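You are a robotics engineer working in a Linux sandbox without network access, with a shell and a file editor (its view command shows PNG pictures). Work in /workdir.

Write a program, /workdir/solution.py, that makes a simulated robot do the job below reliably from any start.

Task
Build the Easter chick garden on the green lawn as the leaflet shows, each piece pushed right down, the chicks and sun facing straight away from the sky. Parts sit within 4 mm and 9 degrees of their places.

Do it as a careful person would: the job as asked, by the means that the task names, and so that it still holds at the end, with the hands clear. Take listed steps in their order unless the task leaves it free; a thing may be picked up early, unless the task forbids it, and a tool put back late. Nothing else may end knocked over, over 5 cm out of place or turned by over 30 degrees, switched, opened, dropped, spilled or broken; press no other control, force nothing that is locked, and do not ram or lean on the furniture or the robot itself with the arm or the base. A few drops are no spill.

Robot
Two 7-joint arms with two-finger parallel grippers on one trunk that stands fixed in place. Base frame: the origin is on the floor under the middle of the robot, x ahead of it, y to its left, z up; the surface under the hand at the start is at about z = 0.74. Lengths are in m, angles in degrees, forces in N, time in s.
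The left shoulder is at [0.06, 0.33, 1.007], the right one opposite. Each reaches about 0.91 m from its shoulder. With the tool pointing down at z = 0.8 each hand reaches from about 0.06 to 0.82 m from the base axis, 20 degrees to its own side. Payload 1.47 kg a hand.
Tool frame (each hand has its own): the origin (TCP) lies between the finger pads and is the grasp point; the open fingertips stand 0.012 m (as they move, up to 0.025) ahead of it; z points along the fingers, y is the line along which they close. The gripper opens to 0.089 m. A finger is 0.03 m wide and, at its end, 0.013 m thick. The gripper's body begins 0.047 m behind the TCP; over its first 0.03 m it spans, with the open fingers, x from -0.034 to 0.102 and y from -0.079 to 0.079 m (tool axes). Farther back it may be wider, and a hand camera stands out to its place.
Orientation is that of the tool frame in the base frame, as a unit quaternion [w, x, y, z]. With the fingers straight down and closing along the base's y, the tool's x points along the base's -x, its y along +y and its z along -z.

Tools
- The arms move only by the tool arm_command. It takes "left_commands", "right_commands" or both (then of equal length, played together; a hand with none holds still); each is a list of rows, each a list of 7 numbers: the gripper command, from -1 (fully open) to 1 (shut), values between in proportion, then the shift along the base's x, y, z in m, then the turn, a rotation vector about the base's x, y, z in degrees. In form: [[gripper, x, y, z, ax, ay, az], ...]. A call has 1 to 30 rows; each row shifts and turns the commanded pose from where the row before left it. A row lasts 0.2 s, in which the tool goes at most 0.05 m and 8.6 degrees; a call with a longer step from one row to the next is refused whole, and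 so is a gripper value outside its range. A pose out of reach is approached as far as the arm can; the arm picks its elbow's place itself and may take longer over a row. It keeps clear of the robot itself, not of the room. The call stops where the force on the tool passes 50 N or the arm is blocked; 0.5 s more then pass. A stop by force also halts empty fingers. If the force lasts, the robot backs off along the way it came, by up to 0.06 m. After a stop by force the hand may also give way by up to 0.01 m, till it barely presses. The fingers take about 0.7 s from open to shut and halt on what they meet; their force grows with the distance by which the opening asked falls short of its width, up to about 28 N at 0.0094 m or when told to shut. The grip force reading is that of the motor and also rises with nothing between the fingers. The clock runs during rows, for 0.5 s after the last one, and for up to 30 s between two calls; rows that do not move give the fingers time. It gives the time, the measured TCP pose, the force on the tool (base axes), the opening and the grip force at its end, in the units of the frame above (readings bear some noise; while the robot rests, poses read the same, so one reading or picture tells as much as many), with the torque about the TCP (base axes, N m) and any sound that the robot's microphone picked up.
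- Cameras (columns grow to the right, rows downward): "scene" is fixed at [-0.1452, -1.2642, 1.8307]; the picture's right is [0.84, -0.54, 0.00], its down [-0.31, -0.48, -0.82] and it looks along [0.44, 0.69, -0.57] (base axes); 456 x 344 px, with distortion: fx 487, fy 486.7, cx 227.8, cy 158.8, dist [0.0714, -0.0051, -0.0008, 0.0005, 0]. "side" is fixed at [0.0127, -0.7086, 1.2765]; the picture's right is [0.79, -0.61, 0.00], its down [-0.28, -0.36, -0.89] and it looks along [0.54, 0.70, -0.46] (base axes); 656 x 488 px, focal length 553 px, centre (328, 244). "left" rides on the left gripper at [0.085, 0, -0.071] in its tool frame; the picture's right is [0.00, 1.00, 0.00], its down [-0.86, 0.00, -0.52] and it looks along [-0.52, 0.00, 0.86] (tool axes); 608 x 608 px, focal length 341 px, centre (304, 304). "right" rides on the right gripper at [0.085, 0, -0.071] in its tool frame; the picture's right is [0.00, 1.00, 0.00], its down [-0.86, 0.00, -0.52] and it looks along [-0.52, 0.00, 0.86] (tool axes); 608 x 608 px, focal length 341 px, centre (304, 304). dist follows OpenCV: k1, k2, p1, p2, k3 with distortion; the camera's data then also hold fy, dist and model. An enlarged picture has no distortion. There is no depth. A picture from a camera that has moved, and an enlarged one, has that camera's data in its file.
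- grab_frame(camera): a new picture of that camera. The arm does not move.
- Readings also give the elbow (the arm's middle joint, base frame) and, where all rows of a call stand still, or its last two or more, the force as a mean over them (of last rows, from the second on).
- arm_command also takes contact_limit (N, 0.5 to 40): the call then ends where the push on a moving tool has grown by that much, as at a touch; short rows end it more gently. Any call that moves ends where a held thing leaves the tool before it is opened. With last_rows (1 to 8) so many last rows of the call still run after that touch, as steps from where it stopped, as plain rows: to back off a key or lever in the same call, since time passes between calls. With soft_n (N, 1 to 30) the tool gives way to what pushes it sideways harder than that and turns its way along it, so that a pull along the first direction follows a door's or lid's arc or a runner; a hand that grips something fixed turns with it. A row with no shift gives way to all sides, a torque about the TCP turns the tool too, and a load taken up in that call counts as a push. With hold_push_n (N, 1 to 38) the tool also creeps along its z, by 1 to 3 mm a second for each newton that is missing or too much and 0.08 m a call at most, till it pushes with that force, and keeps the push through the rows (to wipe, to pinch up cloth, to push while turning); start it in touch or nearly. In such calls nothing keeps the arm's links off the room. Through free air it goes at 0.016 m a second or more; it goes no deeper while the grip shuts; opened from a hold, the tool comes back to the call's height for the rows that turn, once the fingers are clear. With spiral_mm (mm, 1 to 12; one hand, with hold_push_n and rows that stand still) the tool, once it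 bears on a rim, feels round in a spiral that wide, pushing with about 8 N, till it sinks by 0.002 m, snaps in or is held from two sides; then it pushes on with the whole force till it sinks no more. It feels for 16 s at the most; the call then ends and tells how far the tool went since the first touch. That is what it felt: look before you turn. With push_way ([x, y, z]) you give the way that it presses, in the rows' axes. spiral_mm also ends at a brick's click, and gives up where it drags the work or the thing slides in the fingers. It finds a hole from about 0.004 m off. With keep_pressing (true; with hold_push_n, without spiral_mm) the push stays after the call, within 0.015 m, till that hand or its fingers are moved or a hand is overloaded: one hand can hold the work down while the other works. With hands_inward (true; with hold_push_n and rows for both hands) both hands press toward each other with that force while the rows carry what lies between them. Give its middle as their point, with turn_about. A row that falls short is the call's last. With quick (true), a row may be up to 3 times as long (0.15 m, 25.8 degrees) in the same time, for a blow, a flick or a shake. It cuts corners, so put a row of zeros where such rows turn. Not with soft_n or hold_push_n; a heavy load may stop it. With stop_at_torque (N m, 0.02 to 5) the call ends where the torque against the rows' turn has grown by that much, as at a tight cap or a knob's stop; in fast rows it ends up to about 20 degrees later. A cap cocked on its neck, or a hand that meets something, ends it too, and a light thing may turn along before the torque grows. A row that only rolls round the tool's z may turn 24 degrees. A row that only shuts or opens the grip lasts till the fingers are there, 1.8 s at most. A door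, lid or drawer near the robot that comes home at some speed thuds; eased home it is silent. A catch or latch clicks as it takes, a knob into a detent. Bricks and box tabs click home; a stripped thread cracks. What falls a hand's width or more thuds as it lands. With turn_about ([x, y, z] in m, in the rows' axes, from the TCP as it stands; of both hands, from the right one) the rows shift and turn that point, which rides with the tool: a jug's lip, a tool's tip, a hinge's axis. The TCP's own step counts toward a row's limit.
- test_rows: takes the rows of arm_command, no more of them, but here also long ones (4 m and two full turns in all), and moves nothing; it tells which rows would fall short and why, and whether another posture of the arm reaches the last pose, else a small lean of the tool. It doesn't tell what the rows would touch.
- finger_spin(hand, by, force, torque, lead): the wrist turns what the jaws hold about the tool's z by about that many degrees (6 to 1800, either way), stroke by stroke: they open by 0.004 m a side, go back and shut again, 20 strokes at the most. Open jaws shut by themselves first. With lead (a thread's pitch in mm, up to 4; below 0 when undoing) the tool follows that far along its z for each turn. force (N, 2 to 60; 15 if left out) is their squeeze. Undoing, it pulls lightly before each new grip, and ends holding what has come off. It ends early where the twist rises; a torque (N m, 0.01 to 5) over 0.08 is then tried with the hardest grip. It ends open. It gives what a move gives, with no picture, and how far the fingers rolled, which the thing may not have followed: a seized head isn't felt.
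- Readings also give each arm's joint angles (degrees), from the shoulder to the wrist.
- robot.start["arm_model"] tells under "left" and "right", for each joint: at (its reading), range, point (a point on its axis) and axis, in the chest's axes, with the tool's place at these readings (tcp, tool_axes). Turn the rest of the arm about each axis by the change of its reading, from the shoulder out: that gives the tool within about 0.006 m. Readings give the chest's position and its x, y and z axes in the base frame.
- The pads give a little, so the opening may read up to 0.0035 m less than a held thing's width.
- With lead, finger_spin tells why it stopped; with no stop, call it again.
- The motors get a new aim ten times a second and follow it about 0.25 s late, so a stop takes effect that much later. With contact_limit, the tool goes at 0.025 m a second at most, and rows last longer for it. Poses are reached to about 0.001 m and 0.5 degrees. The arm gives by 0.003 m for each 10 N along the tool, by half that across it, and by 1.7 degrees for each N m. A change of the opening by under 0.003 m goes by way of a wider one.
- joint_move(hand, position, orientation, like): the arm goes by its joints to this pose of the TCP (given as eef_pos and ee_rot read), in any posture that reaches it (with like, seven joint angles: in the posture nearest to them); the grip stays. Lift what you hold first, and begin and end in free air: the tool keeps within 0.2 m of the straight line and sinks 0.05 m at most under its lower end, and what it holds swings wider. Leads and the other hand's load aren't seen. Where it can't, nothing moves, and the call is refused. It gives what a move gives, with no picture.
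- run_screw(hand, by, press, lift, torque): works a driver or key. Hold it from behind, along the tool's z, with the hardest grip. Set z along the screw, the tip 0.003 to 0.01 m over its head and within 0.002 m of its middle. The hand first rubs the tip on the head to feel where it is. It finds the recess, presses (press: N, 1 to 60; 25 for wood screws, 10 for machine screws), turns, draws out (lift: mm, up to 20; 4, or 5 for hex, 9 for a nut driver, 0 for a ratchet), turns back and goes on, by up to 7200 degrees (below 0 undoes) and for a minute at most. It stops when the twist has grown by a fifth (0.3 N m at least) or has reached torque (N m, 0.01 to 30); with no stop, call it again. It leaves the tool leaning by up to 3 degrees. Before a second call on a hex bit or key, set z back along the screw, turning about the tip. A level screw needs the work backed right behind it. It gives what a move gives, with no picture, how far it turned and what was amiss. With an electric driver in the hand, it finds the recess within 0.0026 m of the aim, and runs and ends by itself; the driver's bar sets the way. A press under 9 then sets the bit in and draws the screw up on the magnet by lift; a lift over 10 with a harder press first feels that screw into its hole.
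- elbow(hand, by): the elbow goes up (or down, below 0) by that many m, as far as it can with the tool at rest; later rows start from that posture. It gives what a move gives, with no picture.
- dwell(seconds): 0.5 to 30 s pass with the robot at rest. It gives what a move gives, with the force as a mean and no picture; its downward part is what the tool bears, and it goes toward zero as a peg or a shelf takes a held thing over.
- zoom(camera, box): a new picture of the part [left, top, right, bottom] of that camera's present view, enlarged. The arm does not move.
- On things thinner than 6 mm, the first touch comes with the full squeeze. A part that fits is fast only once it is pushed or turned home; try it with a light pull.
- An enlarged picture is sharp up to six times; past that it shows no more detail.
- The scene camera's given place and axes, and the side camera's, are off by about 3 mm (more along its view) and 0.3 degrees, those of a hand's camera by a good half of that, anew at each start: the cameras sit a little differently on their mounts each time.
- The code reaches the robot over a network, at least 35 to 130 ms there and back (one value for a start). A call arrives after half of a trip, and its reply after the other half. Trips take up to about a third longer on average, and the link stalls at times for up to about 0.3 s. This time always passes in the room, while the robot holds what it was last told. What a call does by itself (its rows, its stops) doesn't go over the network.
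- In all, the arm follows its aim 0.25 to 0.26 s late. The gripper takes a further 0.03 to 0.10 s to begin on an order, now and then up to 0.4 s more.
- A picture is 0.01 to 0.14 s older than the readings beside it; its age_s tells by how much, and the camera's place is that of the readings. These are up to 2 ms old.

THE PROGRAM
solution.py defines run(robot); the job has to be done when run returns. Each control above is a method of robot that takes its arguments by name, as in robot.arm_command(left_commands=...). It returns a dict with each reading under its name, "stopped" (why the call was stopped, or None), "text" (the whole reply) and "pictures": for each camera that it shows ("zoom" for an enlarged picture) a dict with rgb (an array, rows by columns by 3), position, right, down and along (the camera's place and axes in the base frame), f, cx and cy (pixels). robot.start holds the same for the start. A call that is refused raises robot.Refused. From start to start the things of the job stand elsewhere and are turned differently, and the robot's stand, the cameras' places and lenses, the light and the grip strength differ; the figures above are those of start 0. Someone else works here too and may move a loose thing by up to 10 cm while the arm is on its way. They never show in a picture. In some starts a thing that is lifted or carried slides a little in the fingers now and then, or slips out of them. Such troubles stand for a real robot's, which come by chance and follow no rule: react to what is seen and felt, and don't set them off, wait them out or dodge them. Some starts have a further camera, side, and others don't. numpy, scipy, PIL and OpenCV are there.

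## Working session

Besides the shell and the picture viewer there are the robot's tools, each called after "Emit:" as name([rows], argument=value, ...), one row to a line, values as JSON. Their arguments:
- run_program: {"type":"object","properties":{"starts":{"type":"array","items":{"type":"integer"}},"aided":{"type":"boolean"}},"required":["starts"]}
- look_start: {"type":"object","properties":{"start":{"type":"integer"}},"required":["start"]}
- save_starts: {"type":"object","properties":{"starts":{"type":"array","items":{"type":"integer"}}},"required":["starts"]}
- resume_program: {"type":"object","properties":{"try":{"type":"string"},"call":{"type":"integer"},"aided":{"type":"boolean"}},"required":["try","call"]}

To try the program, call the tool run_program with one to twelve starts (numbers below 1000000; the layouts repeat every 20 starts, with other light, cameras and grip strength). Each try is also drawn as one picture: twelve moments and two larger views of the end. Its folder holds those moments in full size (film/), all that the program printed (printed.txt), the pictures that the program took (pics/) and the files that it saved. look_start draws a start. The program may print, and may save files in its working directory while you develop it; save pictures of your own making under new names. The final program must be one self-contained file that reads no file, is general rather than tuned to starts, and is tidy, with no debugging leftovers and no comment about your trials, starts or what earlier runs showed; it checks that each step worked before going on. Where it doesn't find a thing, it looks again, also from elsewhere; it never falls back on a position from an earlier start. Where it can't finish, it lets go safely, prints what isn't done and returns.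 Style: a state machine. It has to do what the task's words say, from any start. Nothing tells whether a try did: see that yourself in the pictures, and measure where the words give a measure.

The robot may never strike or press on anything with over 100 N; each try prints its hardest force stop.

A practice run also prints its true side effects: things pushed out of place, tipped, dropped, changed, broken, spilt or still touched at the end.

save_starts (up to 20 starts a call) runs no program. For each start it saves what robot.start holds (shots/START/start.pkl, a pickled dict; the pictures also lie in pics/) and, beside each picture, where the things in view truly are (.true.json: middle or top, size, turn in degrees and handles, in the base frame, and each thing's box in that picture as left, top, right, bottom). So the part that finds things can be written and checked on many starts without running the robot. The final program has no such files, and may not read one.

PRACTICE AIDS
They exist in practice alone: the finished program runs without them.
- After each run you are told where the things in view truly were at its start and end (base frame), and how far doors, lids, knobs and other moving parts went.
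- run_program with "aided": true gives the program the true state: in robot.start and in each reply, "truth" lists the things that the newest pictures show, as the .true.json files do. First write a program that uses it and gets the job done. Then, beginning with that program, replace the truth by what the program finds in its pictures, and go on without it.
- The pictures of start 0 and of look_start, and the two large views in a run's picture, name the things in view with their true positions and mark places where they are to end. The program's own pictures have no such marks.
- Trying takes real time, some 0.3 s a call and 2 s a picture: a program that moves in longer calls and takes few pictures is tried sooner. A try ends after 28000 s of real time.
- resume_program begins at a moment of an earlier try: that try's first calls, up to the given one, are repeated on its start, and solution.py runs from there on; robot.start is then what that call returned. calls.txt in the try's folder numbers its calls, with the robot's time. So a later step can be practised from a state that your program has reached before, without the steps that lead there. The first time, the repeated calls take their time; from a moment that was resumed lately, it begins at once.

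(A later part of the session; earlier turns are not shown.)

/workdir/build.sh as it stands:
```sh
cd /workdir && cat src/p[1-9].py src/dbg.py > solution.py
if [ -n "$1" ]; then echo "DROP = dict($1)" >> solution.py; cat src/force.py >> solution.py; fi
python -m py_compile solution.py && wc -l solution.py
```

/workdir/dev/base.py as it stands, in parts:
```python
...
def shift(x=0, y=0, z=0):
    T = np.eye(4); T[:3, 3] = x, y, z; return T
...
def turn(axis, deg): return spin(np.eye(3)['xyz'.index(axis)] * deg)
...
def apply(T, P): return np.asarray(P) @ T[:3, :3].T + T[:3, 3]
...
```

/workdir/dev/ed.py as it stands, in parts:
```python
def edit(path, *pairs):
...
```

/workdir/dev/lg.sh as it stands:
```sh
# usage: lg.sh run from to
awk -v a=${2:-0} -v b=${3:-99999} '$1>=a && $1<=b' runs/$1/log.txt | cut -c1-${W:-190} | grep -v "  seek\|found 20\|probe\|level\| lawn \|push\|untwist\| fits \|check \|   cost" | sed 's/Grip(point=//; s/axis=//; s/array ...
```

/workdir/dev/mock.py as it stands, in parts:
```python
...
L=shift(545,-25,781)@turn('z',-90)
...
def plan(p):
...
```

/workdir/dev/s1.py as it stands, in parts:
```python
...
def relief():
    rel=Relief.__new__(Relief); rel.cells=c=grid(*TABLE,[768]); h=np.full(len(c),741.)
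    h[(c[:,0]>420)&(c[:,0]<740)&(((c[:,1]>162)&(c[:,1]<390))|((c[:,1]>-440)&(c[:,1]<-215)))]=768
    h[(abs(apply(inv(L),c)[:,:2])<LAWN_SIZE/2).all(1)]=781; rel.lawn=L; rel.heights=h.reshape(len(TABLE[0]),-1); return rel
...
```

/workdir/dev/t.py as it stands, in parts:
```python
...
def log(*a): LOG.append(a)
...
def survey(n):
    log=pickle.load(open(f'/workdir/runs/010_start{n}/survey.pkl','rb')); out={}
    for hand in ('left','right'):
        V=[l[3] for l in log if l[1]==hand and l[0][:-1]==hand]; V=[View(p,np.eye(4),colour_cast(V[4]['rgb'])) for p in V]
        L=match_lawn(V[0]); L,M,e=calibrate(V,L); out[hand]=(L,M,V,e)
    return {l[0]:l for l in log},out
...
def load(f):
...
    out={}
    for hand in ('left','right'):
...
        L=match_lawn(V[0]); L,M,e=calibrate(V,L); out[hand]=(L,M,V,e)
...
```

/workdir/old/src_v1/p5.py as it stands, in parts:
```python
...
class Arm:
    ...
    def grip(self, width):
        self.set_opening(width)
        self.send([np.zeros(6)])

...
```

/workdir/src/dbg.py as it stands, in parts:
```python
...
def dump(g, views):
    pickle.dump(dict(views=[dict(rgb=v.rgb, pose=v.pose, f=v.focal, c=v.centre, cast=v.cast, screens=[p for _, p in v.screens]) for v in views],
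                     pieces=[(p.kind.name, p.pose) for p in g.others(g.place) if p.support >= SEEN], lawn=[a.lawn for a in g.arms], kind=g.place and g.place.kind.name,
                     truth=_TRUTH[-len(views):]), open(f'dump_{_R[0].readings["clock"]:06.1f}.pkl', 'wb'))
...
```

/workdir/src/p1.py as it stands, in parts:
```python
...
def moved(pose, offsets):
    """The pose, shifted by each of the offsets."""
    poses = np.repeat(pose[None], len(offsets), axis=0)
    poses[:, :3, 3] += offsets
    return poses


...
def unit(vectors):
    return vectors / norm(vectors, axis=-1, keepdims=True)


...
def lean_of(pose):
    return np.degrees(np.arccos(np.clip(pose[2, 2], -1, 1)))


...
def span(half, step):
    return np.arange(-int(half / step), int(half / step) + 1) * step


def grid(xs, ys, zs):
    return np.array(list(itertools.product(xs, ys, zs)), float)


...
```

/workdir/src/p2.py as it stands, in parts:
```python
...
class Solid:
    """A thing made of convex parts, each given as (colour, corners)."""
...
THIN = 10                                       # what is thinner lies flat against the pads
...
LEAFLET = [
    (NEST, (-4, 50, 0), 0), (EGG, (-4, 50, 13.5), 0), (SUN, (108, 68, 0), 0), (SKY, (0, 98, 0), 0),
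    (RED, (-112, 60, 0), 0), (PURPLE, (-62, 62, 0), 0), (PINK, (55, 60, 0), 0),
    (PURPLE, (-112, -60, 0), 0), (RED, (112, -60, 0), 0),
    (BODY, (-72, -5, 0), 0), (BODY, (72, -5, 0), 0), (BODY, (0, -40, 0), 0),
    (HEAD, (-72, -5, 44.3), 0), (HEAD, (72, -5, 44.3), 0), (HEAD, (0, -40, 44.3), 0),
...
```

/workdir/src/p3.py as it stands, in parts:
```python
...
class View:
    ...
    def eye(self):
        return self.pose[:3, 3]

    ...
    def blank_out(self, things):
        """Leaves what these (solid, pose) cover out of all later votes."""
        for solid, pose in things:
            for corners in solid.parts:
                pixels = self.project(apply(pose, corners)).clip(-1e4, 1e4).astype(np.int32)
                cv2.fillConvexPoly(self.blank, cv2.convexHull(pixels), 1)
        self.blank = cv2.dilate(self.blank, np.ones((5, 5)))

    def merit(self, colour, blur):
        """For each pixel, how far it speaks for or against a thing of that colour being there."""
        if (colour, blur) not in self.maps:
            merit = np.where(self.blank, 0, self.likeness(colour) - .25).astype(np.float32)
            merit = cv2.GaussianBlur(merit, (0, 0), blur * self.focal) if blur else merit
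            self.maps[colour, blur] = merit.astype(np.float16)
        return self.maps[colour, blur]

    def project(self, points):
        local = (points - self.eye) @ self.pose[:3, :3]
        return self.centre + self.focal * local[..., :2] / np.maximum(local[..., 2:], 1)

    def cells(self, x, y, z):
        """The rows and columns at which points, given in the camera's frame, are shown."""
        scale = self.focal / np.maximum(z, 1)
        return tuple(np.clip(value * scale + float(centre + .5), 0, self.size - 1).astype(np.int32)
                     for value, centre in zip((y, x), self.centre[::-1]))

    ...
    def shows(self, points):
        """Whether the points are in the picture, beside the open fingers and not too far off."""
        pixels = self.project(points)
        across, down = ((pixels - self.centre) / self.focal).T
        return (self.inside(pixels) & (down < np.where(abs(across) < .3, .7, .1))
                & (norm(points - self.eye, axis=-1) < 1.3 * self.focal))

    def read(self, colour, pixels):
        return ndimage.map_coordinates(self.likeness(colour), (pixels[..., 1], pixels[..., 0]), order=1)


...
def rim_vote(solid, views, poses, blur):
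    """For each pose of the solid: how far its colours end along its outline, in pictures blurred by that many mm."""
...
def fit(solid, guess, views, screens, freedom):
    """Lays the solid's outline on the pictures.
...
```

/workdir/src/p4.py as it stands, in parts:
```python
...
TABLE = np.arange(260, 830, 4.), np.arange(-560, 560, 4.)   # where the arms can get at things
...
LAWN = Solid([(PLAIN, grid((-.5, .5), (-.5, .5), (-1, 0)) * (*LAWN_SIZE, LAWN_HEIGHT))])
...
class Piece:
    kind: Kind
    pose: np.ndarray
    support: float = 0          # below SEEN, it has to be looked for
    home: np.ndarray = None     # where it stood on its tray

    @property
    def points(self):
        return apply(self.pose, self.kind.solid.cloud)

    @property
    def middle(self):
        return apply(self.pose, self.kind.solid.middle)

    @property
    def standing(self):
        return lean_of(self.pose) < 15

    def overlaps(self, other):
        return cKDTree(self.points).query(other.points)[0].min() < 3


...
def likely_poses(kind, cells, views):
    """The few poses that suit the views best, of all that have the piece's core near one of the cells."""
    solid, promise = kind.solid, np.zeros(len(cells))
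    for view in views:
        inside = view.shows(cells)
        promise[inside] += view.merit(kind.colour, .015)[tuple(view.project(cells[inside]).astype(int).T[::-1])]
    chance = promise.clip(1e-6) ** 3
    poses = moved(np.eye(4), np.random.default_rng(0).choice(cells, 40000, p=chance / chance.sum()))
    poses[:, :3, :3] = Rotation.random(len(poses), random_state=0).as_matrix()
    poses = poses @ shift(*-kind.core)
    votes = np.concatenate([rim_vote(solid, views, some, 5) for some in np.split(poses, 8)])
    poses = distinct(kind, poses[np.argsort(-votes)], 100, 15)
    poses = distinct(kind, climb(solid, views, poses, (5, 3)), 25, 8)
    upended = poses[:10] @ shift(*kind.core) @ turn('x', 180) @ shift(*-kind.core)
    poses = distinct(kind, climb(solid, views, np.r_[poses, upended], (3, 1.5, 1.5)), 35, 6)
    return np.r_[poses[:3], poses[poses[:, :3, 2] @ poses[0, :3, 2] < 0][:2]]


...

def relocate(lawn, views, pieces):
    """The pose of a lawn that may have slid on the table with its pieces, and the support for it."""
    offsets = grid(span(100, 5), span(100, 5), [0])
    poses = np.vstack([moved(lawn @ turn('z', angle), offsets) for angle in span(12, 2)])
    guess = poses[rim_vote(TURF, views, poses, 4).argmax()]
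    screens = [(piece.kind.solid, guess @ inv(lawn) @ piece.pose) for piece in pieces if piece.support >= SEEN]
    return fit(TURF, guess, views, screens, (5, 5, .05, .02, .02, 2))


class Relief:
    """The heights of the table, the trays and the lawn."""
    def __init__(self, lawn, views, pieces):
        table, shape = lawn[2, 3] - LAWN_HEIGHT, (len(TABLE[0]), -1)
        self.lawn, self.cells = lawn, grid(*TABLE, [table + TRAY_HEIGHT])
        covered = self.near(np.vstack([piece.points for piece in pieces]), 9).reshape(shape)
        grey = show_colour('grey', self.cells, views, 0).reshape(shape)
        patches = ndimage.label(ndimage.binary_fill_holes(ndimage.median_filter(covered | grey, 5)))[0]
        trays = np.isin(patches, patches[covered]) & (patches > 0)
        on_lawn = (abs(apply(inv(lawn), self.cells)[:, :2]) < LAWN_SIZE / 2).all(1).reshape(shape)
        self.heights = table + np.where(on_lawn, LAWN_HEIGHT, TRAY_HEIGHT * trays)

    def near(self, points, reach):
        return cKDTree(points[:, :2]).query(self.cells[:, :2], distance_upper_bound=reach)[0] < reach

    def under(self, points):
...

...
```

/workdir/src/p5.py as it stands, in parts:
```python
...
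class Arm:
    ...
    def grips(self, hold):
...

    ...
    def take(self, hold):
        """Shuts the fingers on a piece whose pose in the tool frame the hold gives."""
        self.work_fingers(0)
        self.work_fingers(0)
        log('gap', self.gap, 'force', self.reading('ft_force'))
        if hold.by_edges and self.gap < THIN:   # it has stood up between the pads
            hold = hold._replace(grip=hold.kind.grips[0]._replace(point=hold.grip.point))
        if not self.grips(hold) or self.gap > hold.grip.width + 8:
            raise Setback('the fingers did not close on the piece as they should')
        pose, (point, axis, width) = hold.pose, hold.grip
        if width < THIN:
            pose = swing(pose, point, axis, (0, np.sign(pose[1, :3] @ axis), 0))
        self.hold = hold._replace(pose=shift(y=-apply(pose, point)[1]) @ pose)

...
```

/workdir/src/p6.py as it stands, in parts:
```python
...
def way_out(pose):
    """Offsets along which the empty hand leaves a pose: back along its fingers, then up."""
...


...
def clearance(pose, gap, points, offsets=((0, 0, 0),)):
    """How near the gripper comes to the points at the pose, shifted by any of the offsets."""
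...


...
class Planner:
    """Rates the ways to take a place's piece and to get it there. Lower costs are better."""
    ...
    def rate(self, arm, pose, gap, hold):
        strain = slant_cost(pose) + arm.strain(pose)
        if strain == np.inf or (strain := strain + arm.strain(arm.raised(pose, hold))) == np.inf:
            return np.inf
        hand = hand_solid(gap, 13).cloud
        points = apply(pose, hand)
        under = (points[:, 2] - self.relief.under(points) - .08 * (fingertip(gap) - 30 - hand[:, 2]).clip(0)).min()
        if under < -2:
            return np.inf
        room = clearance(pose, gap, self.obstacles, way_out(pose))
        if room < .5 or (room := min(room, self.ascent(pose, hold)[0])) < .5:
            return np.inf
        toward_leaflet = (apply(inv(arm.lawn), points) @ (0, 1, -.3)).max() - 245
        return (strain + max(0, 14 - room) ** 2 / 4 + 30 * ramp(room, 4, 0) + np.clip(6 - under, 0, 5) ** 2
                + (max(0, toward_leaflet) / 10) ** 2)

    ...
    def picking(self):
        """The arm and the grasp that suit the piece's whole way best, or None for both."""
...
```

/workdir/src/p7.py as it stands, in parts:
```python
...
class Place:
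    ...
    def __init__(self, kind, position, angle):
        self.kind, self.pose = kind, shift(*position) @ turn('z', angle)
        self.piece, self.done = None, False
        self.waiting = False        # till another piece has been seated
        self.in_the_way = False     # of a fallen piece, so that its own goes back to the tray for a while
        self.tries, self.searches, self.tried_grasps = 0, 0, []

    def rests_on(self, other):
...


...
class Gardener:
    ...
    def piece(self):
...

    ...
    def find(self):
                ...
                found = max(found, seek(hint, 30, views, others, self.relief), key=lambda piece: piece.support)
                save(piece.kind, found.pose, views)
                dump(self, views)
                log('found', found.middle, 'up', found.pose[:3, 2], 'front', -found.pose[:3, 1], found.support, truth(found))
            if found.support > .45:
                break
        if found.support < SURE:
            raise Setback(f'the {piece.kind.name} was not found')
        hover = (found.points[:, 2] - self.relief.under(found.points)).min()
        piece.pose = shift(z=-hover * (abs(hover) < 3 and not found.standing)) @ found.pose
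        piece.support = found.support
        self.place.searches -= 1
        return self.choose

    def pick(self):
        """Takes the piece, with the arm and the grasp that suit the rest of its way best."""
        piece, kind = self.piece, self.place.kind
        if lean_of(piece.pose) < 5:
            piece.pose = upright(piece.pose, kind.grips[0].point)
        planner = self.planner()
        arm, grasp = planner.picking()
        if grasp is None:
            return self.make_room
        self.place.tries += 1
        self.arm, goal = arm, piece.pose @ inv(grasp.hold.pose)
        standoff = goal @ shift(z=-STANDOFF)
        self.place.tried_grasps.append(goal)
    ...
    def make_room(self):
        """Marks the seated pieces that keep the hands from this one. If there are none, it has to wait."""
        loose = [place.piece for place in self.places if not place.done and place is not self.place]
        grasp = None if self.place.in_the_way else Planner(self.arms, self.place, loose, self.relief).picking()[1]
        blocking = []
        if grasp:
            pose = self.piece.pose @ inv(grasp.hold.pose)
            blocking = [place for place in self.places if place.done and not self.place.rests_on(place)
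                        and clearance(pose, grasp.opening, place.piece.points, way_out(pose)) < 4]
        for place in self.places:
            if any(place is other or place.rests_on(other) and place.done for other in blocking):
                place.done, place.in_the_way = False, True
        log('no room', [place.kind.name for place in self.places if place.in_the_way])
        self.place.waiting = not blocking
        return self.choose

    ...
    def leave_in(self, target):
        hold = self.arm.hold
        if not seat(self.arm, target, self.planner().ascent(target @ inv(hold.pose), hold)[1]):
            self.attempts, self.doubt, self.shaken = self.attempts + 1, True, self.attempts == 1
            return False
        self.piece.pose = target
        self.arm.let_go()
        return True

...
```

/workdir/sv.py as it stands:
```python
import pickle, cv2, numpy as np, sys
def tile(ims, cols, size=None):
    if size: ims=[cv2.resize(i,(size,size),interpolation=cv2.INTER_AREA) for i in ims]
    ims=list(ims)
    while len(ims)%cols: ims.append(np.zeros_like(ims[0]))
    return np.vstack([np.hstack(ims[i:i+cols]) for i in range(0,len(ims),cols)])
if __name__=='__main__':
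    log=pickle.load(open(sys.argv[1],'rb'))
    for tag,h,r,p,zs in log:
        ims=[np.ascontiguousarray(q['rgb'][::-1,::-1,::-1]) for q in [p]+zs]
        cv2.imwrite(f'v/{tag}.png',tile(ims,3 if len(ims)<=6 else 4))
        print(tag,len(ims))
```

```bash
cd /workdir; cp -r src old/src_v4; cat dev/ed.py; cat > /tmp/e1.py <<'EOF'
exec(open('dev/ed.py').read())
edit('src/p4.py',
("""    home: np.ndarray = None     # where it stood on its tray
""", """    home: np.ndarray = None     # where it stood on its tray
    stray: bool = False         # whether it is out of any hole or slot
"""),
("""        return lean_of(self.pose) < 15

""", """        return not self.stray and lean_of(self.pose) < 15

    def sits_at(self, seat):
        return seat is not None and (abs((inv(seat) @ self.pose)[:3, 3]) < (20 if self.kind.flat else 5, 5, 12)).all()

"""))
edit('src/p7.py',
("""        hover = (found.points[:, 2] - self.relief.under(found.points)).min()
        piece.pose = shift(z=-hover * (abs(hover) < 3 and not found.standing)) @ found.pose
        piece.support = found.support
""", """        piece.pose, piece.support = found.pose, found.support
        piece.stray = not (piece.sits_at(piece.home) or piece.sits_at(self.arm.lawn @ self.place.pose))
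        hover = (piece.points[:, 2] - self.relief.under(piece.points)).min()
        piece.pose = shift(z=-hover * (abs(hover) < 3 and not piece.standing)) @ piece.pose
"""),
("""        if lean_of(piece.pose) < 5:
""", """        if piece.standing and lean_of(piece.pose) < 5:
"""),
("""        self.piece.pose = target
""", """        self.piece.pose, self.piece.stray = target, False
"""),
("""        loose = [place.piece for place in self.places if not place.done and place is not self.place]
        grasp = None if self.place.in_the_way else Planner(self.arms, self.place, loose, self.relief).picking()[1]
        blocking = []
        if grasp:
""", """        if self.place.in_the_way:   # and has to stay
            self.place.done, self.place.in_the_way, self.place.stuck = True, False, True
            return self.choose
        movable = [place for place in self.places if place.done and not place.stuck]
        fixed = [place.piece for place in self.places if place not in movable and place is not self.place]
        grasp, blocking = Planner(self.arms, self.place, fixed, self.relief).picking()[1], []
        if grasp:
"""),
("""            blocking = [place for place in self.places if place.done and not self.place.rests_on(place)
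                        and clearance(pose, grasp.opening, place.piece.points, way_out(pose)) < 4]
""", """            blocking = [place for place in movable
                        if clearance(pose, grasp.opening, place.piece.points, way_out(pose)) < 4]
"""),
("""        self.tries, self.searches, self.tried_grasps = 0, 0, []
""", """        self.stuck = False          # whether its piece could not be moved out of the way
        self.tries, self.searches, self.tried_grasps = 0, 0, []
"""))
edit('src/p6.py',
("""        room = clearance(pose, gap, self.obstacles, way_out(pose))
""", """        room = min(clearance(pose, gap, self.obstacles, way_out(pose)),
                   *(clearance(pose, less, self.obstacles) if hold.by_edges else np.inf for less in (0, 25, 50)))
"""))
edit('src/p5.py',
("""        if not self.grips(hold) or self.gap > hold.grip.width + 8:
""", """        if not self.grips(hold) or self.gap > hold.grip.width + (2 if hold.grip.width < THIN and hold.kind.flat else 8):
"""),
("""        if hold.by_edges and self.gap < THIN:   # it has stood up between the pads
""", """        if hold.by_edges and self.gap < THIN:   # it has stood up between the pads
"""))
EOF
python /tmp/e1.py; sh build.sh; cat dev/t.py; cat dev/m4.py; cat dev/mock.py
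```

```text
def edit(path, *pairs):
    s=open(path).read()
    for old,new in pairs:
        if isinstance(old,tuple):
            i=s.index(old[0]); old=s[i:s.index(old[1],i) if old[1] else None]
        assert s.count(old)==1,(path,old,s.count(old))
        s=s.replace(old,new)
    open(path,'w').write(s)
1945 solution.py
import sys, pickle, time, json, glob
sys.path.insert(0,'/workdir')
LOG=[]
def log(*a): LOG.append(a)
exec(''.join(open(f'/workdir/src/p{i}.py').read() for i in (1,2,3,4) if glob.glob(f'/workdir/src/p{i}.py')))
from sv import tile
np.set_printoptions(precision=2,suppress=True,linewidth=200)
def toolpose(r,h):
    q=r[h+'_ee_rot']; T=shift(*np.array(r[h+'_eef_pos'])*1000); T[:3,:3]=Rotation.from_quat([*q[1:],q[0]]).as_matrix(); return T
def P_(x, y, yaw): return shift(x, y, 768) @ turn('z', yaw)
TRUE = [(SKY, P_(580, 367, 0)), (SUN, P_(710, 215, -90)), (WICKET, P_(639, 215, -90)), (NEST, P_(550, 212, -90)), (EGG, P_(460, 212, -90))] + [(PANEL, P_(x, y, 0)) for x in (505, 655) for y in (276, 321)] \
  + [(c, P_(x, -405, -90)) for c, x in zip((RED,PURPLE,PURPLE,RED,PINK), (456, 518, 580, 642, 704))] + [(BODY, P_(x, -262, a - 90)) for x, a in ((470, 20), (570, -35), (670, 10))] + [(HEAD, P_(x, -340, a - 90)) for x, a in ((470, -30), (570, 15), (670, -50))]
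def overlay(v, things, screens=(), k=1):
    im = cv2.resize(v.rgb[..., ::-1], None, fx=k, fy=k, interpolation=cv2.INTER_CUBIC)
    for s, T in things:
        P,o,c=outline(s,T,v,screens)
        for u in (v.project(apply(T,P))+.5)*k-.5: cv2.circle(im,tuple(int(x) for x in np.clip(u*16,-1e5,1e5)),16,(255,0,255),-1,cv2.LINE_AA,4)
    return np.ascontiguousarray(im[::-1, ::-1])
def survey(n):
    log=pickle.load(open(f'/workdir/runs/010_start{n}/survey.pkl','rb')); out={}
    for hand in ('left','right'):
        V=[l[3] for l in log if l[1]==hand and l[0][:-1]==hand]; V=[View(p,np.eye(4),colour_cast(V[4]['rgb'])) for p in V]
        L=match_lawn(V[0]); L,M,e=calibrate(V,L); out[hand]=(L,M,V,e)
    return {l[0]:l for l in log},out
KINDS={k.name:k for k,_,_ in LEAFLET}
def load(f):
    d=pickle.load(open(f,'rb')); V=[]; import os
    if 'cast' not in d['views'][0]:
        cs=[colour_cast(cv2.imread(sorted(glob.glob(os.path.dirname(f)+f'/pics/*_{h}.png'))[0])[...,::-1]) for h in ('left','right')]
        def off(c):
            h,s,v=cv2.split(cv2.cvtColor((np.vstack([w['rgb'][::3,::3] for w in d['views']])/c/255).astype(np.float32),cv2.COLOR_RGB2HSV)); m=(abs(h-110)<25)&(s>.35)
            return abs(np.median(h[m])-109) if m.any() else 0
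        cast=min(cs,key=off)
    for w in d['views']:
        P=w['pose']; v=View(dict(rgb=w['rgb'],position=P[:3,3]/1000,right=P[:3,0],down=P[:3,1],along=P[:3,2],f=w['f'],cx=w['c'][0]+.5,cy=w['c'][1]+.5),np.eye(4),w['cast'] if 'cast' in w else cast,[(hand_solid(88),p) for p in w['screens']])
        V.append(v)
    return d,V,[Piece(KINDS[n],p) for n,p in d['pieces']]
def pic(f):
    j=json.load(open(f[:-3]+'json')); j['rgb']=np.ascontiguousarray(cv2.imread(f)[...,::-1]); j.setdefault('cx',304); j.setdefault('cy',304); return j
def survey(d):
    out={}
    for hand in ('left','right'):
        fs=sorted(glob.glob(f'/workdir/runs/{d}/pics/*_{hand}.png'))[:8]; cast=colour_cast(pic(fs[0])['rgb'])
        V=[View(pic(f),np.eye(4),cast) for f in fs[1:]]
        L=match_lawn(V[0]); L,M,e=calibrate(V,L); out[hand]=(L,M,V,e)
    return None,out
import resource
from mock import *
rng=np.random.default_rng(0)
def lay(i,tilt,roll,xy):
    p=g.places[i]; old=p.piece.pose; T=turn('z',rng.uniform(0,360))@turn('x',tilt)@turn('z',roll); s=p.kind.solid
    T=shift(*xy-apply(T,s.middle)[:2])@T; pts=apply(T,s.cloud); p.piece.pose=shift(z=(rel.under(pts)-pts[:,2]).max())@T
    print(tilt,plan(p)[0],flush=True); p.piece.pose=old
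cases=[(0,180,0),(1,105,0),(1,80,0),(4,81,0),(9,131,0),(9,90,90),(9,50,90),(12,150,30),(12,110,0),(12,57,80),(15,90,0),(16,90,0),(2,93,0)]
for c in cases[int(sys.argv[1])::2]: lay(*c,np.array([520,-60.]))
import sys,pickle,numpy as np,os,time
os.chdir('/tmp'); sys.path.insert(0,'/workdir'); sys.path.insert(0,'/workdir/dev')
import solution as S
from solution import *
class R:
    def __init__(s):
        s.start=pickle.load(open('/workdir/shots/0/start.pkl','rb'))
r=R(); S._R.append(Link(r)); g=Gardener(r)
def P_(x, y, yaw): return shift(x, y, 768) @ turn('z', yaw)
TRUE = [(SKY, P_(580, 367, 0)), (SUN, P_(710, 215, -90)), (WICKET, P_(639, 215, -90)), (NEST, P_(550, 212, -90)), (EGG, P_(460, 212, -90))] + [(PANEL, P_(x, y, 0)) for x in (505, 655) for y in (276, 321)] \
  + [(c, P_(x, -405, -90)) for c, x in zip((RED,PURPLE,PURPLE,RED,PINK), (456, 518, 580, 642, 704))] + [(BODY, P_(x, -262, a - 90)) for x, a in ((470, 20), (570, -35), (670, 10))] + [(HEAD, P_(x, -340, a - 90)) for x, a in ((470, -30), (570, 15), (670, -50))]
L=shift(545,-25,781)@turn('z',-90)
for a in g.arms: a.lawn=L
rel=Relief.__new__(Relief); rel.cells=c=grid(*TABLE,[768]); h=np.full(len(c),741.)
h[(c[:,0]>420)&(c[:,0]<740)&(((c[:,1]>162)&(c[:,1]<390))|((c[:,1]>-440)&(c[:,1]<-215)))]=768
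h[(abs(apply(inv(L),c)[:,:2])<LAWN_SIZE/2).all(1)]=781; rel.lawn=L; rel.heights=h.reshape(len(TABLE[0]),-1); g.relief=rel
pieces=[Piece(k,T,1,T) for k,T in TRUE]
for p in g.places:
    p.piece=min((q for q in pieces if q.kind is p.kind),key=lambda q:norm(q.middle-(L@p.pose)[:3,3])); pieces.remove(p.piece)
def plan(p):
    g.place=p; t0=time.time(); pl=g.planner(); arm,gr=pl.picking(); cost=0
    if not gr: return f'{p.kind.name:13s} NO GRASP {time.time()-t0:.1f}s', 'none'
    G=p.piece.pose@inv(gr.hold.pose); h=arm.unwound(G,90*arm.side); w=gr.hold.grip.width
    o=[(*pl.placing(arm,gr.hold,h),'insert'),(1000,None,'down')]
    if o[0][0]>45: o+=[(*pl.parking(arm,gr.hold,h),'park'),(*pl.passing(arm,gr.hold),'pass')]
    c,T,what=min(o,key=first)
    s=f"{p.kind.name:13s} {arm.name:5s} from {G[:2,3].round()} w {w} gc {gr.cost:.1f} gr {int(gr.grounded)} lean {lean_of(G@DOWN):3.0f} pick {h:5.0f} room {clearance(G,gr.opening,pl.obstacles,way_out(G)):4.1f} {what} {c:.1f}"
    if what in('insert','park'):
        T=T@inv(gr.hold.pose); s+=f" place {arm.unwound(T,h):5.0f} lean {lean_of(T@DOWN):3.0f} room {clearance(T,w+12,pl.obstacles,way_out(T)):4.1f} {pl.ascent(T,gr.hold)[0]:.1f} {np.array(pl.ascent(T,gr.hold)[1][:2]).round()}"
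    if what=='pass':
        gv,tk=T; tk=tk.hold; tp=gv@gr.hold.pose@inv(tk.pose); s+=f" give {gv[:3,3].round()} h {yaw_of(gv@DOWN):.0f} l {lean_of(gv@DOWN):.0f} take {tp[:3,3].round()} h {yaw_of(tp@DOWN):.0f} l {lean_of(tp@DOWN):.0f} {gr.hold.grip.point} {tk.grip.point}"
    return s+f" cost {cost:.1f} {time.time()-t0:.1f}s", what
if __name__=='__main__':
    for p in g.places:
        print(plan(p)[0]); p.piece.pose=L@p.pose
```

```bash
cd /workdir; cat > /tmp/e2.py <<'EOF'
exec(open('dev/ed.py').read())
edit('src/p7.py',
("""        movable = [place for place in self.places if place.done and not place.stuck]
""", """        movable = [place for place in self.places if place.done and not place.stuck and not self.place.rests_on(place)]
"""))
EOF
python /tmp/e2.py; sh build.sh; cat > dev/m6.py <<'EOF'
from mock import *
import glob
KINDS={k.name:k for k,_,_ in LEAFLET}
def case(run,t,i,mid,up,front):
    d=pickle.load(open(glob.glob(f'/workdir/runs/{run}/dump_{t}*.pkl')[0],'rb'))
    up=unit(np.array(up,float)); y=-np.array(front,float); y=unit(y-up*(y@up)); T=np.eye(4); T[:3,:3]=np.c_[np.cross(y,up),y,up]
    p=g.places[i]; T=shift(*mid)@T@shift(*-p.kind.solid.middle); p.piece=Piece(p.kind,T,1,p.piece.home,True)
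    rest=list(d['pieces'])
    for q in g.places:
        if q is not p:
            n,P=rest.pop(0); assert n==q.kind.name; q.piece=Piece(q.kind,P,1,q.piece.home); q.done=q.piece.sits_at(L@q.pose)
    print(run,plan(p)[0],flush=True)
case('018_start54','178',12,(539.7,-6,801.8),(0,.1,1),(-1,.1,0))
case('018_start59','131',14,(588.5,-207.5,760.3),(.2,-.1,1),(-.9,.3,.2))
case('018_start60','144',12,(551.7,-145.9,803.4),(0,0,1),(-1,-.1,0))
case('018_start61','144',16,(505.7,296.4,787),(0,-.6,-.8),(0,.8,-.6))
EOF
cd dev; python m6.py
```

```text
1945 solution.py
018_start54 chick head    left  from [538. -10.] w 31 gc 2.8 gr 0 lean   3 pick    24 room  1.9 insert 6.5 place    30 lean   9 room  8.5 15.0 [0 0] cost 0.0 41.5s
018_start59 chick head    NO GRASP 3.6s
018_start60 chick head    left  from [ 555. -148.] w 31 gc 2.8 gr 0 lean  27 pick   129 room 11.7 insert 12.8 place   123 lean  27 room  6.6 11.9 [0 0] cost 0.0 30.6s
018_start61 fence panel   NO GRASP 3.7s
```

```bash
cd /workdir; ls runs/018_start59/*.jpg | head -20; ls runs/018_start59/pics | head -30
```

```text
runs/018_start59/fit_0220.2_nest.jpg
runs/018_start59/fit_0286.9_nest.jpg
runs/018_start59/fit_0321.8_nest.jpg
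runs/018_start59/fit_0652.3_purpletulip.jpg
runs/018_start59/fit_0743.3_purpletulip.jpg
runs/018_start59/fit_1146.7_chickhead.jpg
runs/018_start59/fit_1317.0_chickhead.jpg
runs/018_start59/fit_1446.0_wicket.jpg
runs/018_start59/fit_1586.5_chickhead.jpg
runs/018_start59/fit_1681.2_wicket.jpg
runs/018_start59/fit_1818.3_chickbody.jpg
runs/018_start59/fit_1909.5_wicket.jpg
runs/018_start59/fit_2014.2_wicket.jpg
runs/018_start59/fit_2247.7_fencepanel.jpg
runs/018_start59/fit_2361.0_fencepanel.jpg
runs/018_start59/fit_2559.7_fencepanel.jpg
runs/018_start59/fit_2644.0_fencepanel.jpg
000_left.json
000_left.png
000_right.json
000_right.png
000_scene.json
000_scene.png
000_side.json
000_side.png
005_left.json
005_left.png
008_left.json
008_left.png
012_left.json
012_left.png
015_left.json
015_left.png
017_left.json
017_left.png
020_left.json
020_left.png
022_left.json
022_left.png
026_right.json
026_right.png
029_right.json
029_right.png
033_right.json
033_right.png
036_right.json
036_right.png
```

View /workdir/runs/018_start59/fit_1317.0_chickhead.jpg

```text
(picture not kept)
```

```bash
cd /workdir/dev; cat > r1.py <<'EOF'
from t import *
ims=[]
for d in sys.argv[1:]:
    _,o=survey(d); V=o['left'][2]+o['right'][2]; L=o['left'][0]
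    line=[l for l in open(f'/workdir/runs/{d}/log.txt') if 'found 20' in l][0]
    ps=eval(line[line.index('['):]); K={k.name[:9]:k for k in KINDS.values()}
    pieces=[Piece(K[n],shift(x,y,z)@turn('z',a)) for n,x,y,z,a in ps]
    r=Relief(L,V,pieces); h=r.heights
    for x in (450,550,650):
        row=h[int((x-260)/4)]; e=np.nonzero(np.diff(row))[0]; print(d,x,[(TABLE[1][i]+2) for i in e], L[:3,3])
    ims.append(np.kron(((h-735)*5).clip(0,255).astype(np.uint8)[::-1,::-1],np.ones((2,2),np.uint8)))
    pickle.dump(r.heights,open('/tmp/heights.pkl','wb'))
cv2.imwrite('/tmp/rel.png',np.vstack(ims))
EOF
python r1.py 018_start54 018_start61 018_start59 | sed 's/np.float64//g'
```

```text
018_start54 450 [(-438.0), (-210.0), (-186.0), (134.0), (162.0), (382.0)] [545.1  -24.36 780.09]
018_start54 550 [(-442.0), (-214.0), (-186.0), (134.0), (166.0), (378.0)] [545.1  -24.36 780.09]
018_start54 650 [(-438.0), (-222.0), (-186.0), (134.0), (166.0), (378.0)] [545.1  -24.36 780.09]
018_start61 450 [(-434.0), (-210.0), (-182.0), (138.0), (166.0), (382.0)] [545.36 -23.41 779.5 ]
018_start61 550 [(-438.0), (-214.0), (-182.0), (138.0), (170.0), (382.0)] [545.36 -23.41 779.5 ]
018_start61 650 [(-434.0), (-222.0), (-182.0), (138.0), (170.0), (382.0)] [545.36 -23.41 779.5 ]
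018_start59 450 [(-438.0), (-214.0), (-186.0), (134.0), (162.0), (382.0)] [545.32 -25.56 779.61]
018_start59 550 [(-438.0), (-214.0), (-186.0), (134.0), (166.0), (378.0)] [545.32 -25.56 779.61]
018_start59 650 [(-438.0), (-222.0), (-186.0), (134.0), (166.0), (378.0)] [545.32 -25.56 779.61]
```

View /tmp/rel.png

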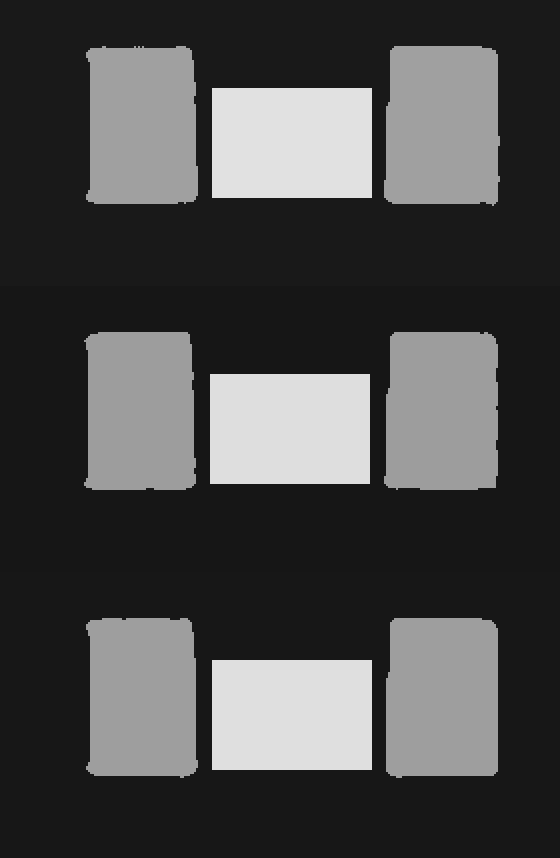

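```bash
cd /workdir; cat > /tmp/e3.py <<'EOF'
exec(open('dev/ed.py').read())
edit('src/p4.py',
(("        covered = self.near(np.vstack([piece.points for piece in pieces]), 9).reshape(shape)", "        patches = ndimage"),
"""        covered = self.near(np.vstack([piece.points for piece in pieces]), 5).reshape(shape)
        for view in views:
            view.blank_out([(piece.kind.solid, piece.pose) for piece in pieces] + view.screens)
        merits = np.array([view.merit_at('grey', 0, self.cells) for view in views])
        grey = (((merits > .25).sum(0) >= 2) & ((merits < 0).sum(0) < 2)).reshape(shape)
"""),
("""    solid, promise = kind.solid, np.zeros(len(cells))
    for view in views:
        inside = view.shows(cells)
        promise[inside] += view.merit(kind.colour, .015)[tuple(view.project(cells[inside]).astype(int).T[::-1])]
    chance = promise.clip(1e-6) ** 3
""", """    solid = kind.solid
    chance = sum((view.merit_at(kind.colour, .015, cells) for view in views), np.zeros(len(cells))).clip(1e-6) ** 3
"""))
edit('src/p3.py',
("""    def project(self, points):
""", """    def merit_at(self, colour, blur, points):
        \"\"\"The merit where the points are shown, and 0 for those that are not.\"\"\"
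        return self.merit(colour, blur)[self.cells(*apply(inv(self.pose), points).T)] * self.shows(points)

    def project(self, points):
"""))
EOF
python /tmp/e3.py; cd dev; python r1.py 018_start54 018_start61 018_start59 | sed 's/np.float64//g'
```

```text
018_start54 450 [(-430.0), (-214.0), (-186.0), (134.0), (166.0), (378.0)] [545.1  -24.36 780.09]
018_start54 550 [(-438.0), (-218.0), (-186.0), (134.0), (174.0), (374.0)] [545.1  -24.36 780.09]
018_start54 650 [(-438.0), (-222.0), (-186.0), (134.0), (174.0), (374.0)] [545.1  -24.36 780.09]
018_start61 450 [(-426.0), (-214.0), (-182.0), (138.0), (170.0), (382.0)] [545.36 -23.41 779.5 ]
018_start61 550 [(-438.0), (-222.0), (-182.0), (138.0), (174.0), (378.0)] [545.36 -23.41 779.5 ]
018_start61 650 [(-434.0), (-222.0), (-182.0), (138.0), (174.0), (378.0)] [545.36 -23.41 779.5 ]
018_start59 450 [(-430.0), (-214.0), (-186.0), (134.0), (166.0), (378.0)] [545.32 -25.56 779.61]
018_start59 550 [(-438.0), (-218.0), (-186.0), (134.0), (170.0), (374.0)] [545.32 -25.56 779.61]
018_start59 650 [(-438.0), (-222.0), (-186.0), (134.0), (170.0), (374.0)] [545.32 -25.56 779.61]
```

View /tmp/rel.png

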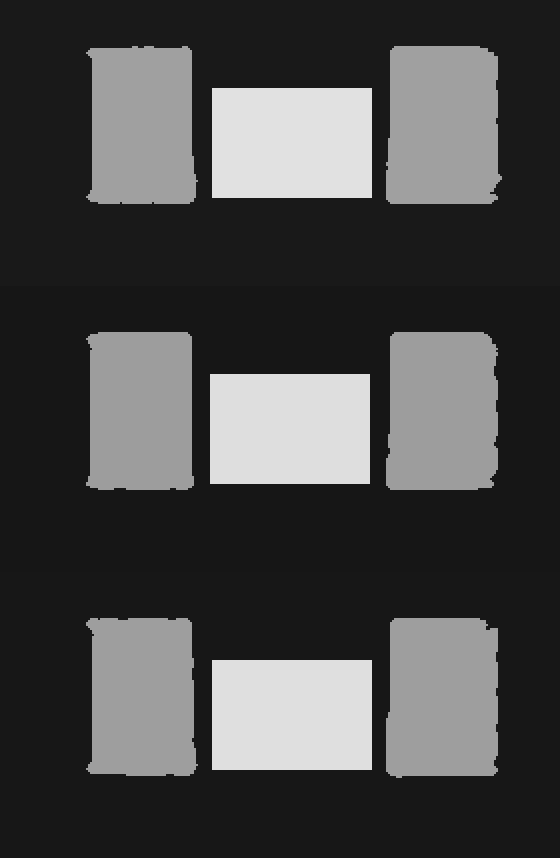

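```bash
cd /workdir/dev; cat > r2.py <<'EOF'
from t import *
for d in sys.argv[1:]:
    _,o=survey(d); V=o['left'][2]+o['right'][2]; L=o['left'][0]
    line=[l for l in open(f'/workdir/runs/{d}/log.txt') if 'found 20' in l][0]
    ps=eval(line[line.index('['):]); K={k.name[:9]:k for k in KINDS.values()}
    pieces=[Piece(K[n],shift(x,y,z)@turn('z',a)) for n,x,y,z,a in ps]
    sc=[(p.kind.solid,p.pose) for p in pieces]+[(LAWN,L)]
    for side,cx in ((-1,-299),(1,304)):
        res=[]
        for w in (196,200,204,210,214):
            for l in (310,320):
                S=Solid([('grey',grid((-w/2,w/2),(-l/2,l/2),(-27,0)))])
                P,s=fit(S,L@shift(cx,35,-13),V,sc,(5,5,.3,.02,.02,1)); res.append((round(s,3),w,l,(inv(L)@P)[:3,3].round(1).tolist()))
        print(d,sorted(res)[::-1][:3])
EOF
python r2.py 018_start54 018_start61 | sed 's/np.float64//g'; grep -o '"name": "[^"]*"' /workdir/shots/0/pics/*scene.true.json | sort | uniq | head -30
```

```text
018_start54 [((0.421), 210, 310, [-305.2, 34.3, -11.4]), ((0.415), 196, 310, [-298.2, 34.4, -11.4]), ((0.414), 204, 310, [-302.2, 34.3, -11.5])]
018_start54 [((0.421), 210, 310, [307.7, 35.8, -12.1]), ((0.415), 214, 310, [306.0, 35.9, -12.2]), ((0.412), 210, 320, [307.8, 31.0, -12.3])]
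018_start61 [((0.316), 210, 310, [-305.5, 34.2, -11.7]), ((0.304), 200, 310, [-300.5, 34.2, -11.7]), ((0.303), 210, 320, [-304.0, 38.6, -12.6])]
018_start61 [((0.435), 210, 310, [307.5, 36.0, -12.0]), ((0.416), 210, 320, [307.7, 31.1, -12.1]), ((0.404), 214, 310, [306.3, 36.0, -12.4])]
"name": "card wicket"
"name": "chick body"
"name": "chick head"
"name": "foam sun"
"name": "foam tulip"
"name": "picket panel"
"name": "raffia nest"
"name": "sky backdrop"
"name": "striped egg"
```

```bash
cd /workdir; cat > /tmp/e4.py <<'EOF'
exec(open('dev/ed.py').read())
edit('src/p4.py',
(("def relocate(lawn, views, pieces):", None),
'''def find_slab(solid, guess, views, pieces):
    """The pose of the turf or a tray that lies level near the guess, and the support for it."""
    offsets = grid(span(100, 5), span(100, 5), [0])
    poses = np.vstack([moved(guess @ turn('z', angle), offsets) for angle in span(12, 2)])
    guess = poses[rim_vote(solid, views, poses, 4).argmax()]
    return fit(solid, guess, views, pieces(guess), (5, 5, .05, .02, .02, 2))
'''))
EOF
sed -n '/^def relocate/,$p' src/p4.py | head -12; grep -n "relief\.\|Relief\|LAWN\b" src/p[4-7].py | cut -c1-170
```

```text
def relocate(lawn, views, pieces):
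    """The pose of a lawn that may have slid on the table with its pieces, and the support for it."""
    offsets = grid(span(100, 5), span(100, 5), [0])
    poses = np.vstack([moved(lawn @ turn('z', angle), offsets) for angle in span(12, 2)])
    guess = poses[rim_vote(TURF, views, poses, 4).argmax()]
    screens = [(piece.kind.solid, guess @ inv(lawn) @ piece.pose) for piece in pieces if piece.support >= SEEN]
    return fit(TURF, guess, views, screens, (5, 5, .05, .02, .02, 2))


class Relief:
    """The heights of the table, the trays and the lawn."""

src/p4.py:5:LAWN = Solid([(PLAIN, grid((-.5, .5), (-.5, .5), (-1, 0)) * (*LAWN_SIZE, LAWN_HEIGHT))])
src/p4.py:108:    cells[:, 2] += relief.under(cells)
src/p4.py:111:        view.screens.append((LAWN, relief.lawn))
src/p4.py:153:class Relief:
src/p6.py:59:            rise = max(0, (relief.under(pads) - pads[:, 2]).max()) if relief else 0
src/p6.py:99:        under = (points[:, 2] - self.relief.under(points) - .08 * (fingertip(gap) - 30 - hand[:, 2]).clip(0)).min()
src/p6.py:197:        spot, options = self.relief.open_spot(self.obstacles, np.array([STATION, 150 * arm.side])), []
src/p7.py:197:        self.relief = Relief(self.arm.lawn, views, pieces)
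src/p7.py:228:            self.relief.follow(change)
src/p7.py:250:                spot = np.r_[piece.middle[:2], self.relief.under(piece.middle) + 20]
src/p7.py:265:        hover = (piece.points[:, 2] - self.relief.under(piece.points)).min()
```

```bash
cd /workdir; python - <<'EOF'
import json,glob
T=json.load(open(glob.glob('shots/0/pics/*scene.true.json')[0]))
T=T['things'] if isinstance(T,dict) else T
for t in T: print({k:v for k,v in t.items() if k in('name','centre','size')})
EOF
python - <<'EOF'
import pickle
T=pickle.load(open('/workdir/runs/018_start57/trace.pkl','rb'))
for c in T[::-1]:
    if c[2].get('truth'):
        t=c[2]['truth']; t=t['things'] if isinstance(t,dict) else t
        if len(t)>8:
            for x in t: print(x['name'],x['centre'],x.get('size'))
            break
EOF
```

```text
{'name': 'sky backdrop', 'centre': [0.58, 0.367, 0.822], 'size': [0.25, 0.005, 0.14]}
{'name': 'foam sun', 'centre': [0.71, 0.215, 0.825], 'size': [0.056, 0.022, 0.142]}
{'name': 'picket panel', 'centre': [0.655, 0.321, 0.787], 'size': [0.11, 0.003, 0.071]}
{'name': 'picket panel', 'centre': [0.505, 0.321, 0.787], 'size': [0.11, 0.003, 0.071]}
{'name': 'picket panel', 'centre': [0.655, 0.276, 0.787], 'size': [0.11, 0.003, 0.071]}
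{'name': 'picket panel', 'centre': [0.505, 0.276, 0.787], 'size': [0.11, 0.003, 0.071]}
{'name': 'card wicket', 'centre': [0.639, 0.215, 0.787], 'size': [0.046, 0.003, 0.07]}
{'name': 'raffia nest', 'centre': [0.55, 0.212, 0.772], 'size': [0.053, 0.05, 0.036]}
{'name': 'striped egg', 'centre': [0.46, 0.212, 0.783], 'size': [0.03, 0.03, 0.05]}
{'name': 'foam tulip', 'centre': [0.456, -0.405, 0.787], 'size': [0.022, 0.022, 0.07]}
{'name': 'foam tulip', 'centre': [0.58, -0.405, 0.787], 'size': [0.022, 0.022, 0.07]}
{'name': 'foam tulip', 'centre': [0.704, -0.405, 0.787], 'size': [0.022, 0.022, 0.07]}
{'name': 'foam tulip', 'centre': [0.518, -0.405, 0.787], 'size': [0.022, 0.022, 0.07]}
{'name': 'foam tulip', 'centre': [0.642, -0.405, 0.787], 'size': [0.022, 0.022, 0.07]}
{'name': 'chick body', 'centre': [0.471, -0.261, 0.783], 'size': [0.046, 0.057, 0.058]}
{'name': 'chick head', 'centre': [0.466, -0.337, 0.776], 'size': [0.031, 0.041, 0.042]}
sky backdrop [0.643, -0.024, 0.835] [0.25, 0.005, 0.14]
foam sun [0.613, -0.133, 0.838] [0.056, 0.022, 0.142]
picket panel [0.539, -0.173, 0.8] [0.11, 0.003, 0.071]
picket panel [0.448, -0.112, 0.8] [0.11, 0.003, 0.071]
picket panel [0.54, 0.124, 0.8] [0.11, 0.003, 0.071]
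picket panel [0.449, 0.063, 0.8] [0.11, 0.003, 0.071]
card wicket [0.446, -0.025, 0.8] [0.046, 0.003, 0.07]
raffia nest [0.596, -0.02, 0.785] [0.053, 0.05, 0.036]
striped egg [0.596, -0.02, 0.81] [0.03, 0.03, 0.05]
foam tulip [0.485, -0.136, 0.8] [0.022, 0.022, 0.07]
foam tulip [0.607, 0.038, 0.8] [0.022, 0.022, 0.07]
foam tulip [0.607, -0.081, 0.8] [0.022, 0.022, 0.07]
foam tulip [0.485, 0.087, 0.8] [0.022, 0.022, 0.07]
foam tulip [0.605, 0.087, 0.8] [0.022, 0.022, 0.07]
chick body [0.542, -0.097, 0.796] [0.046, 0.057, 0.058]
chick head [0.535, -0.097, 0.833] [0.031, 0.041, 0.042]
```

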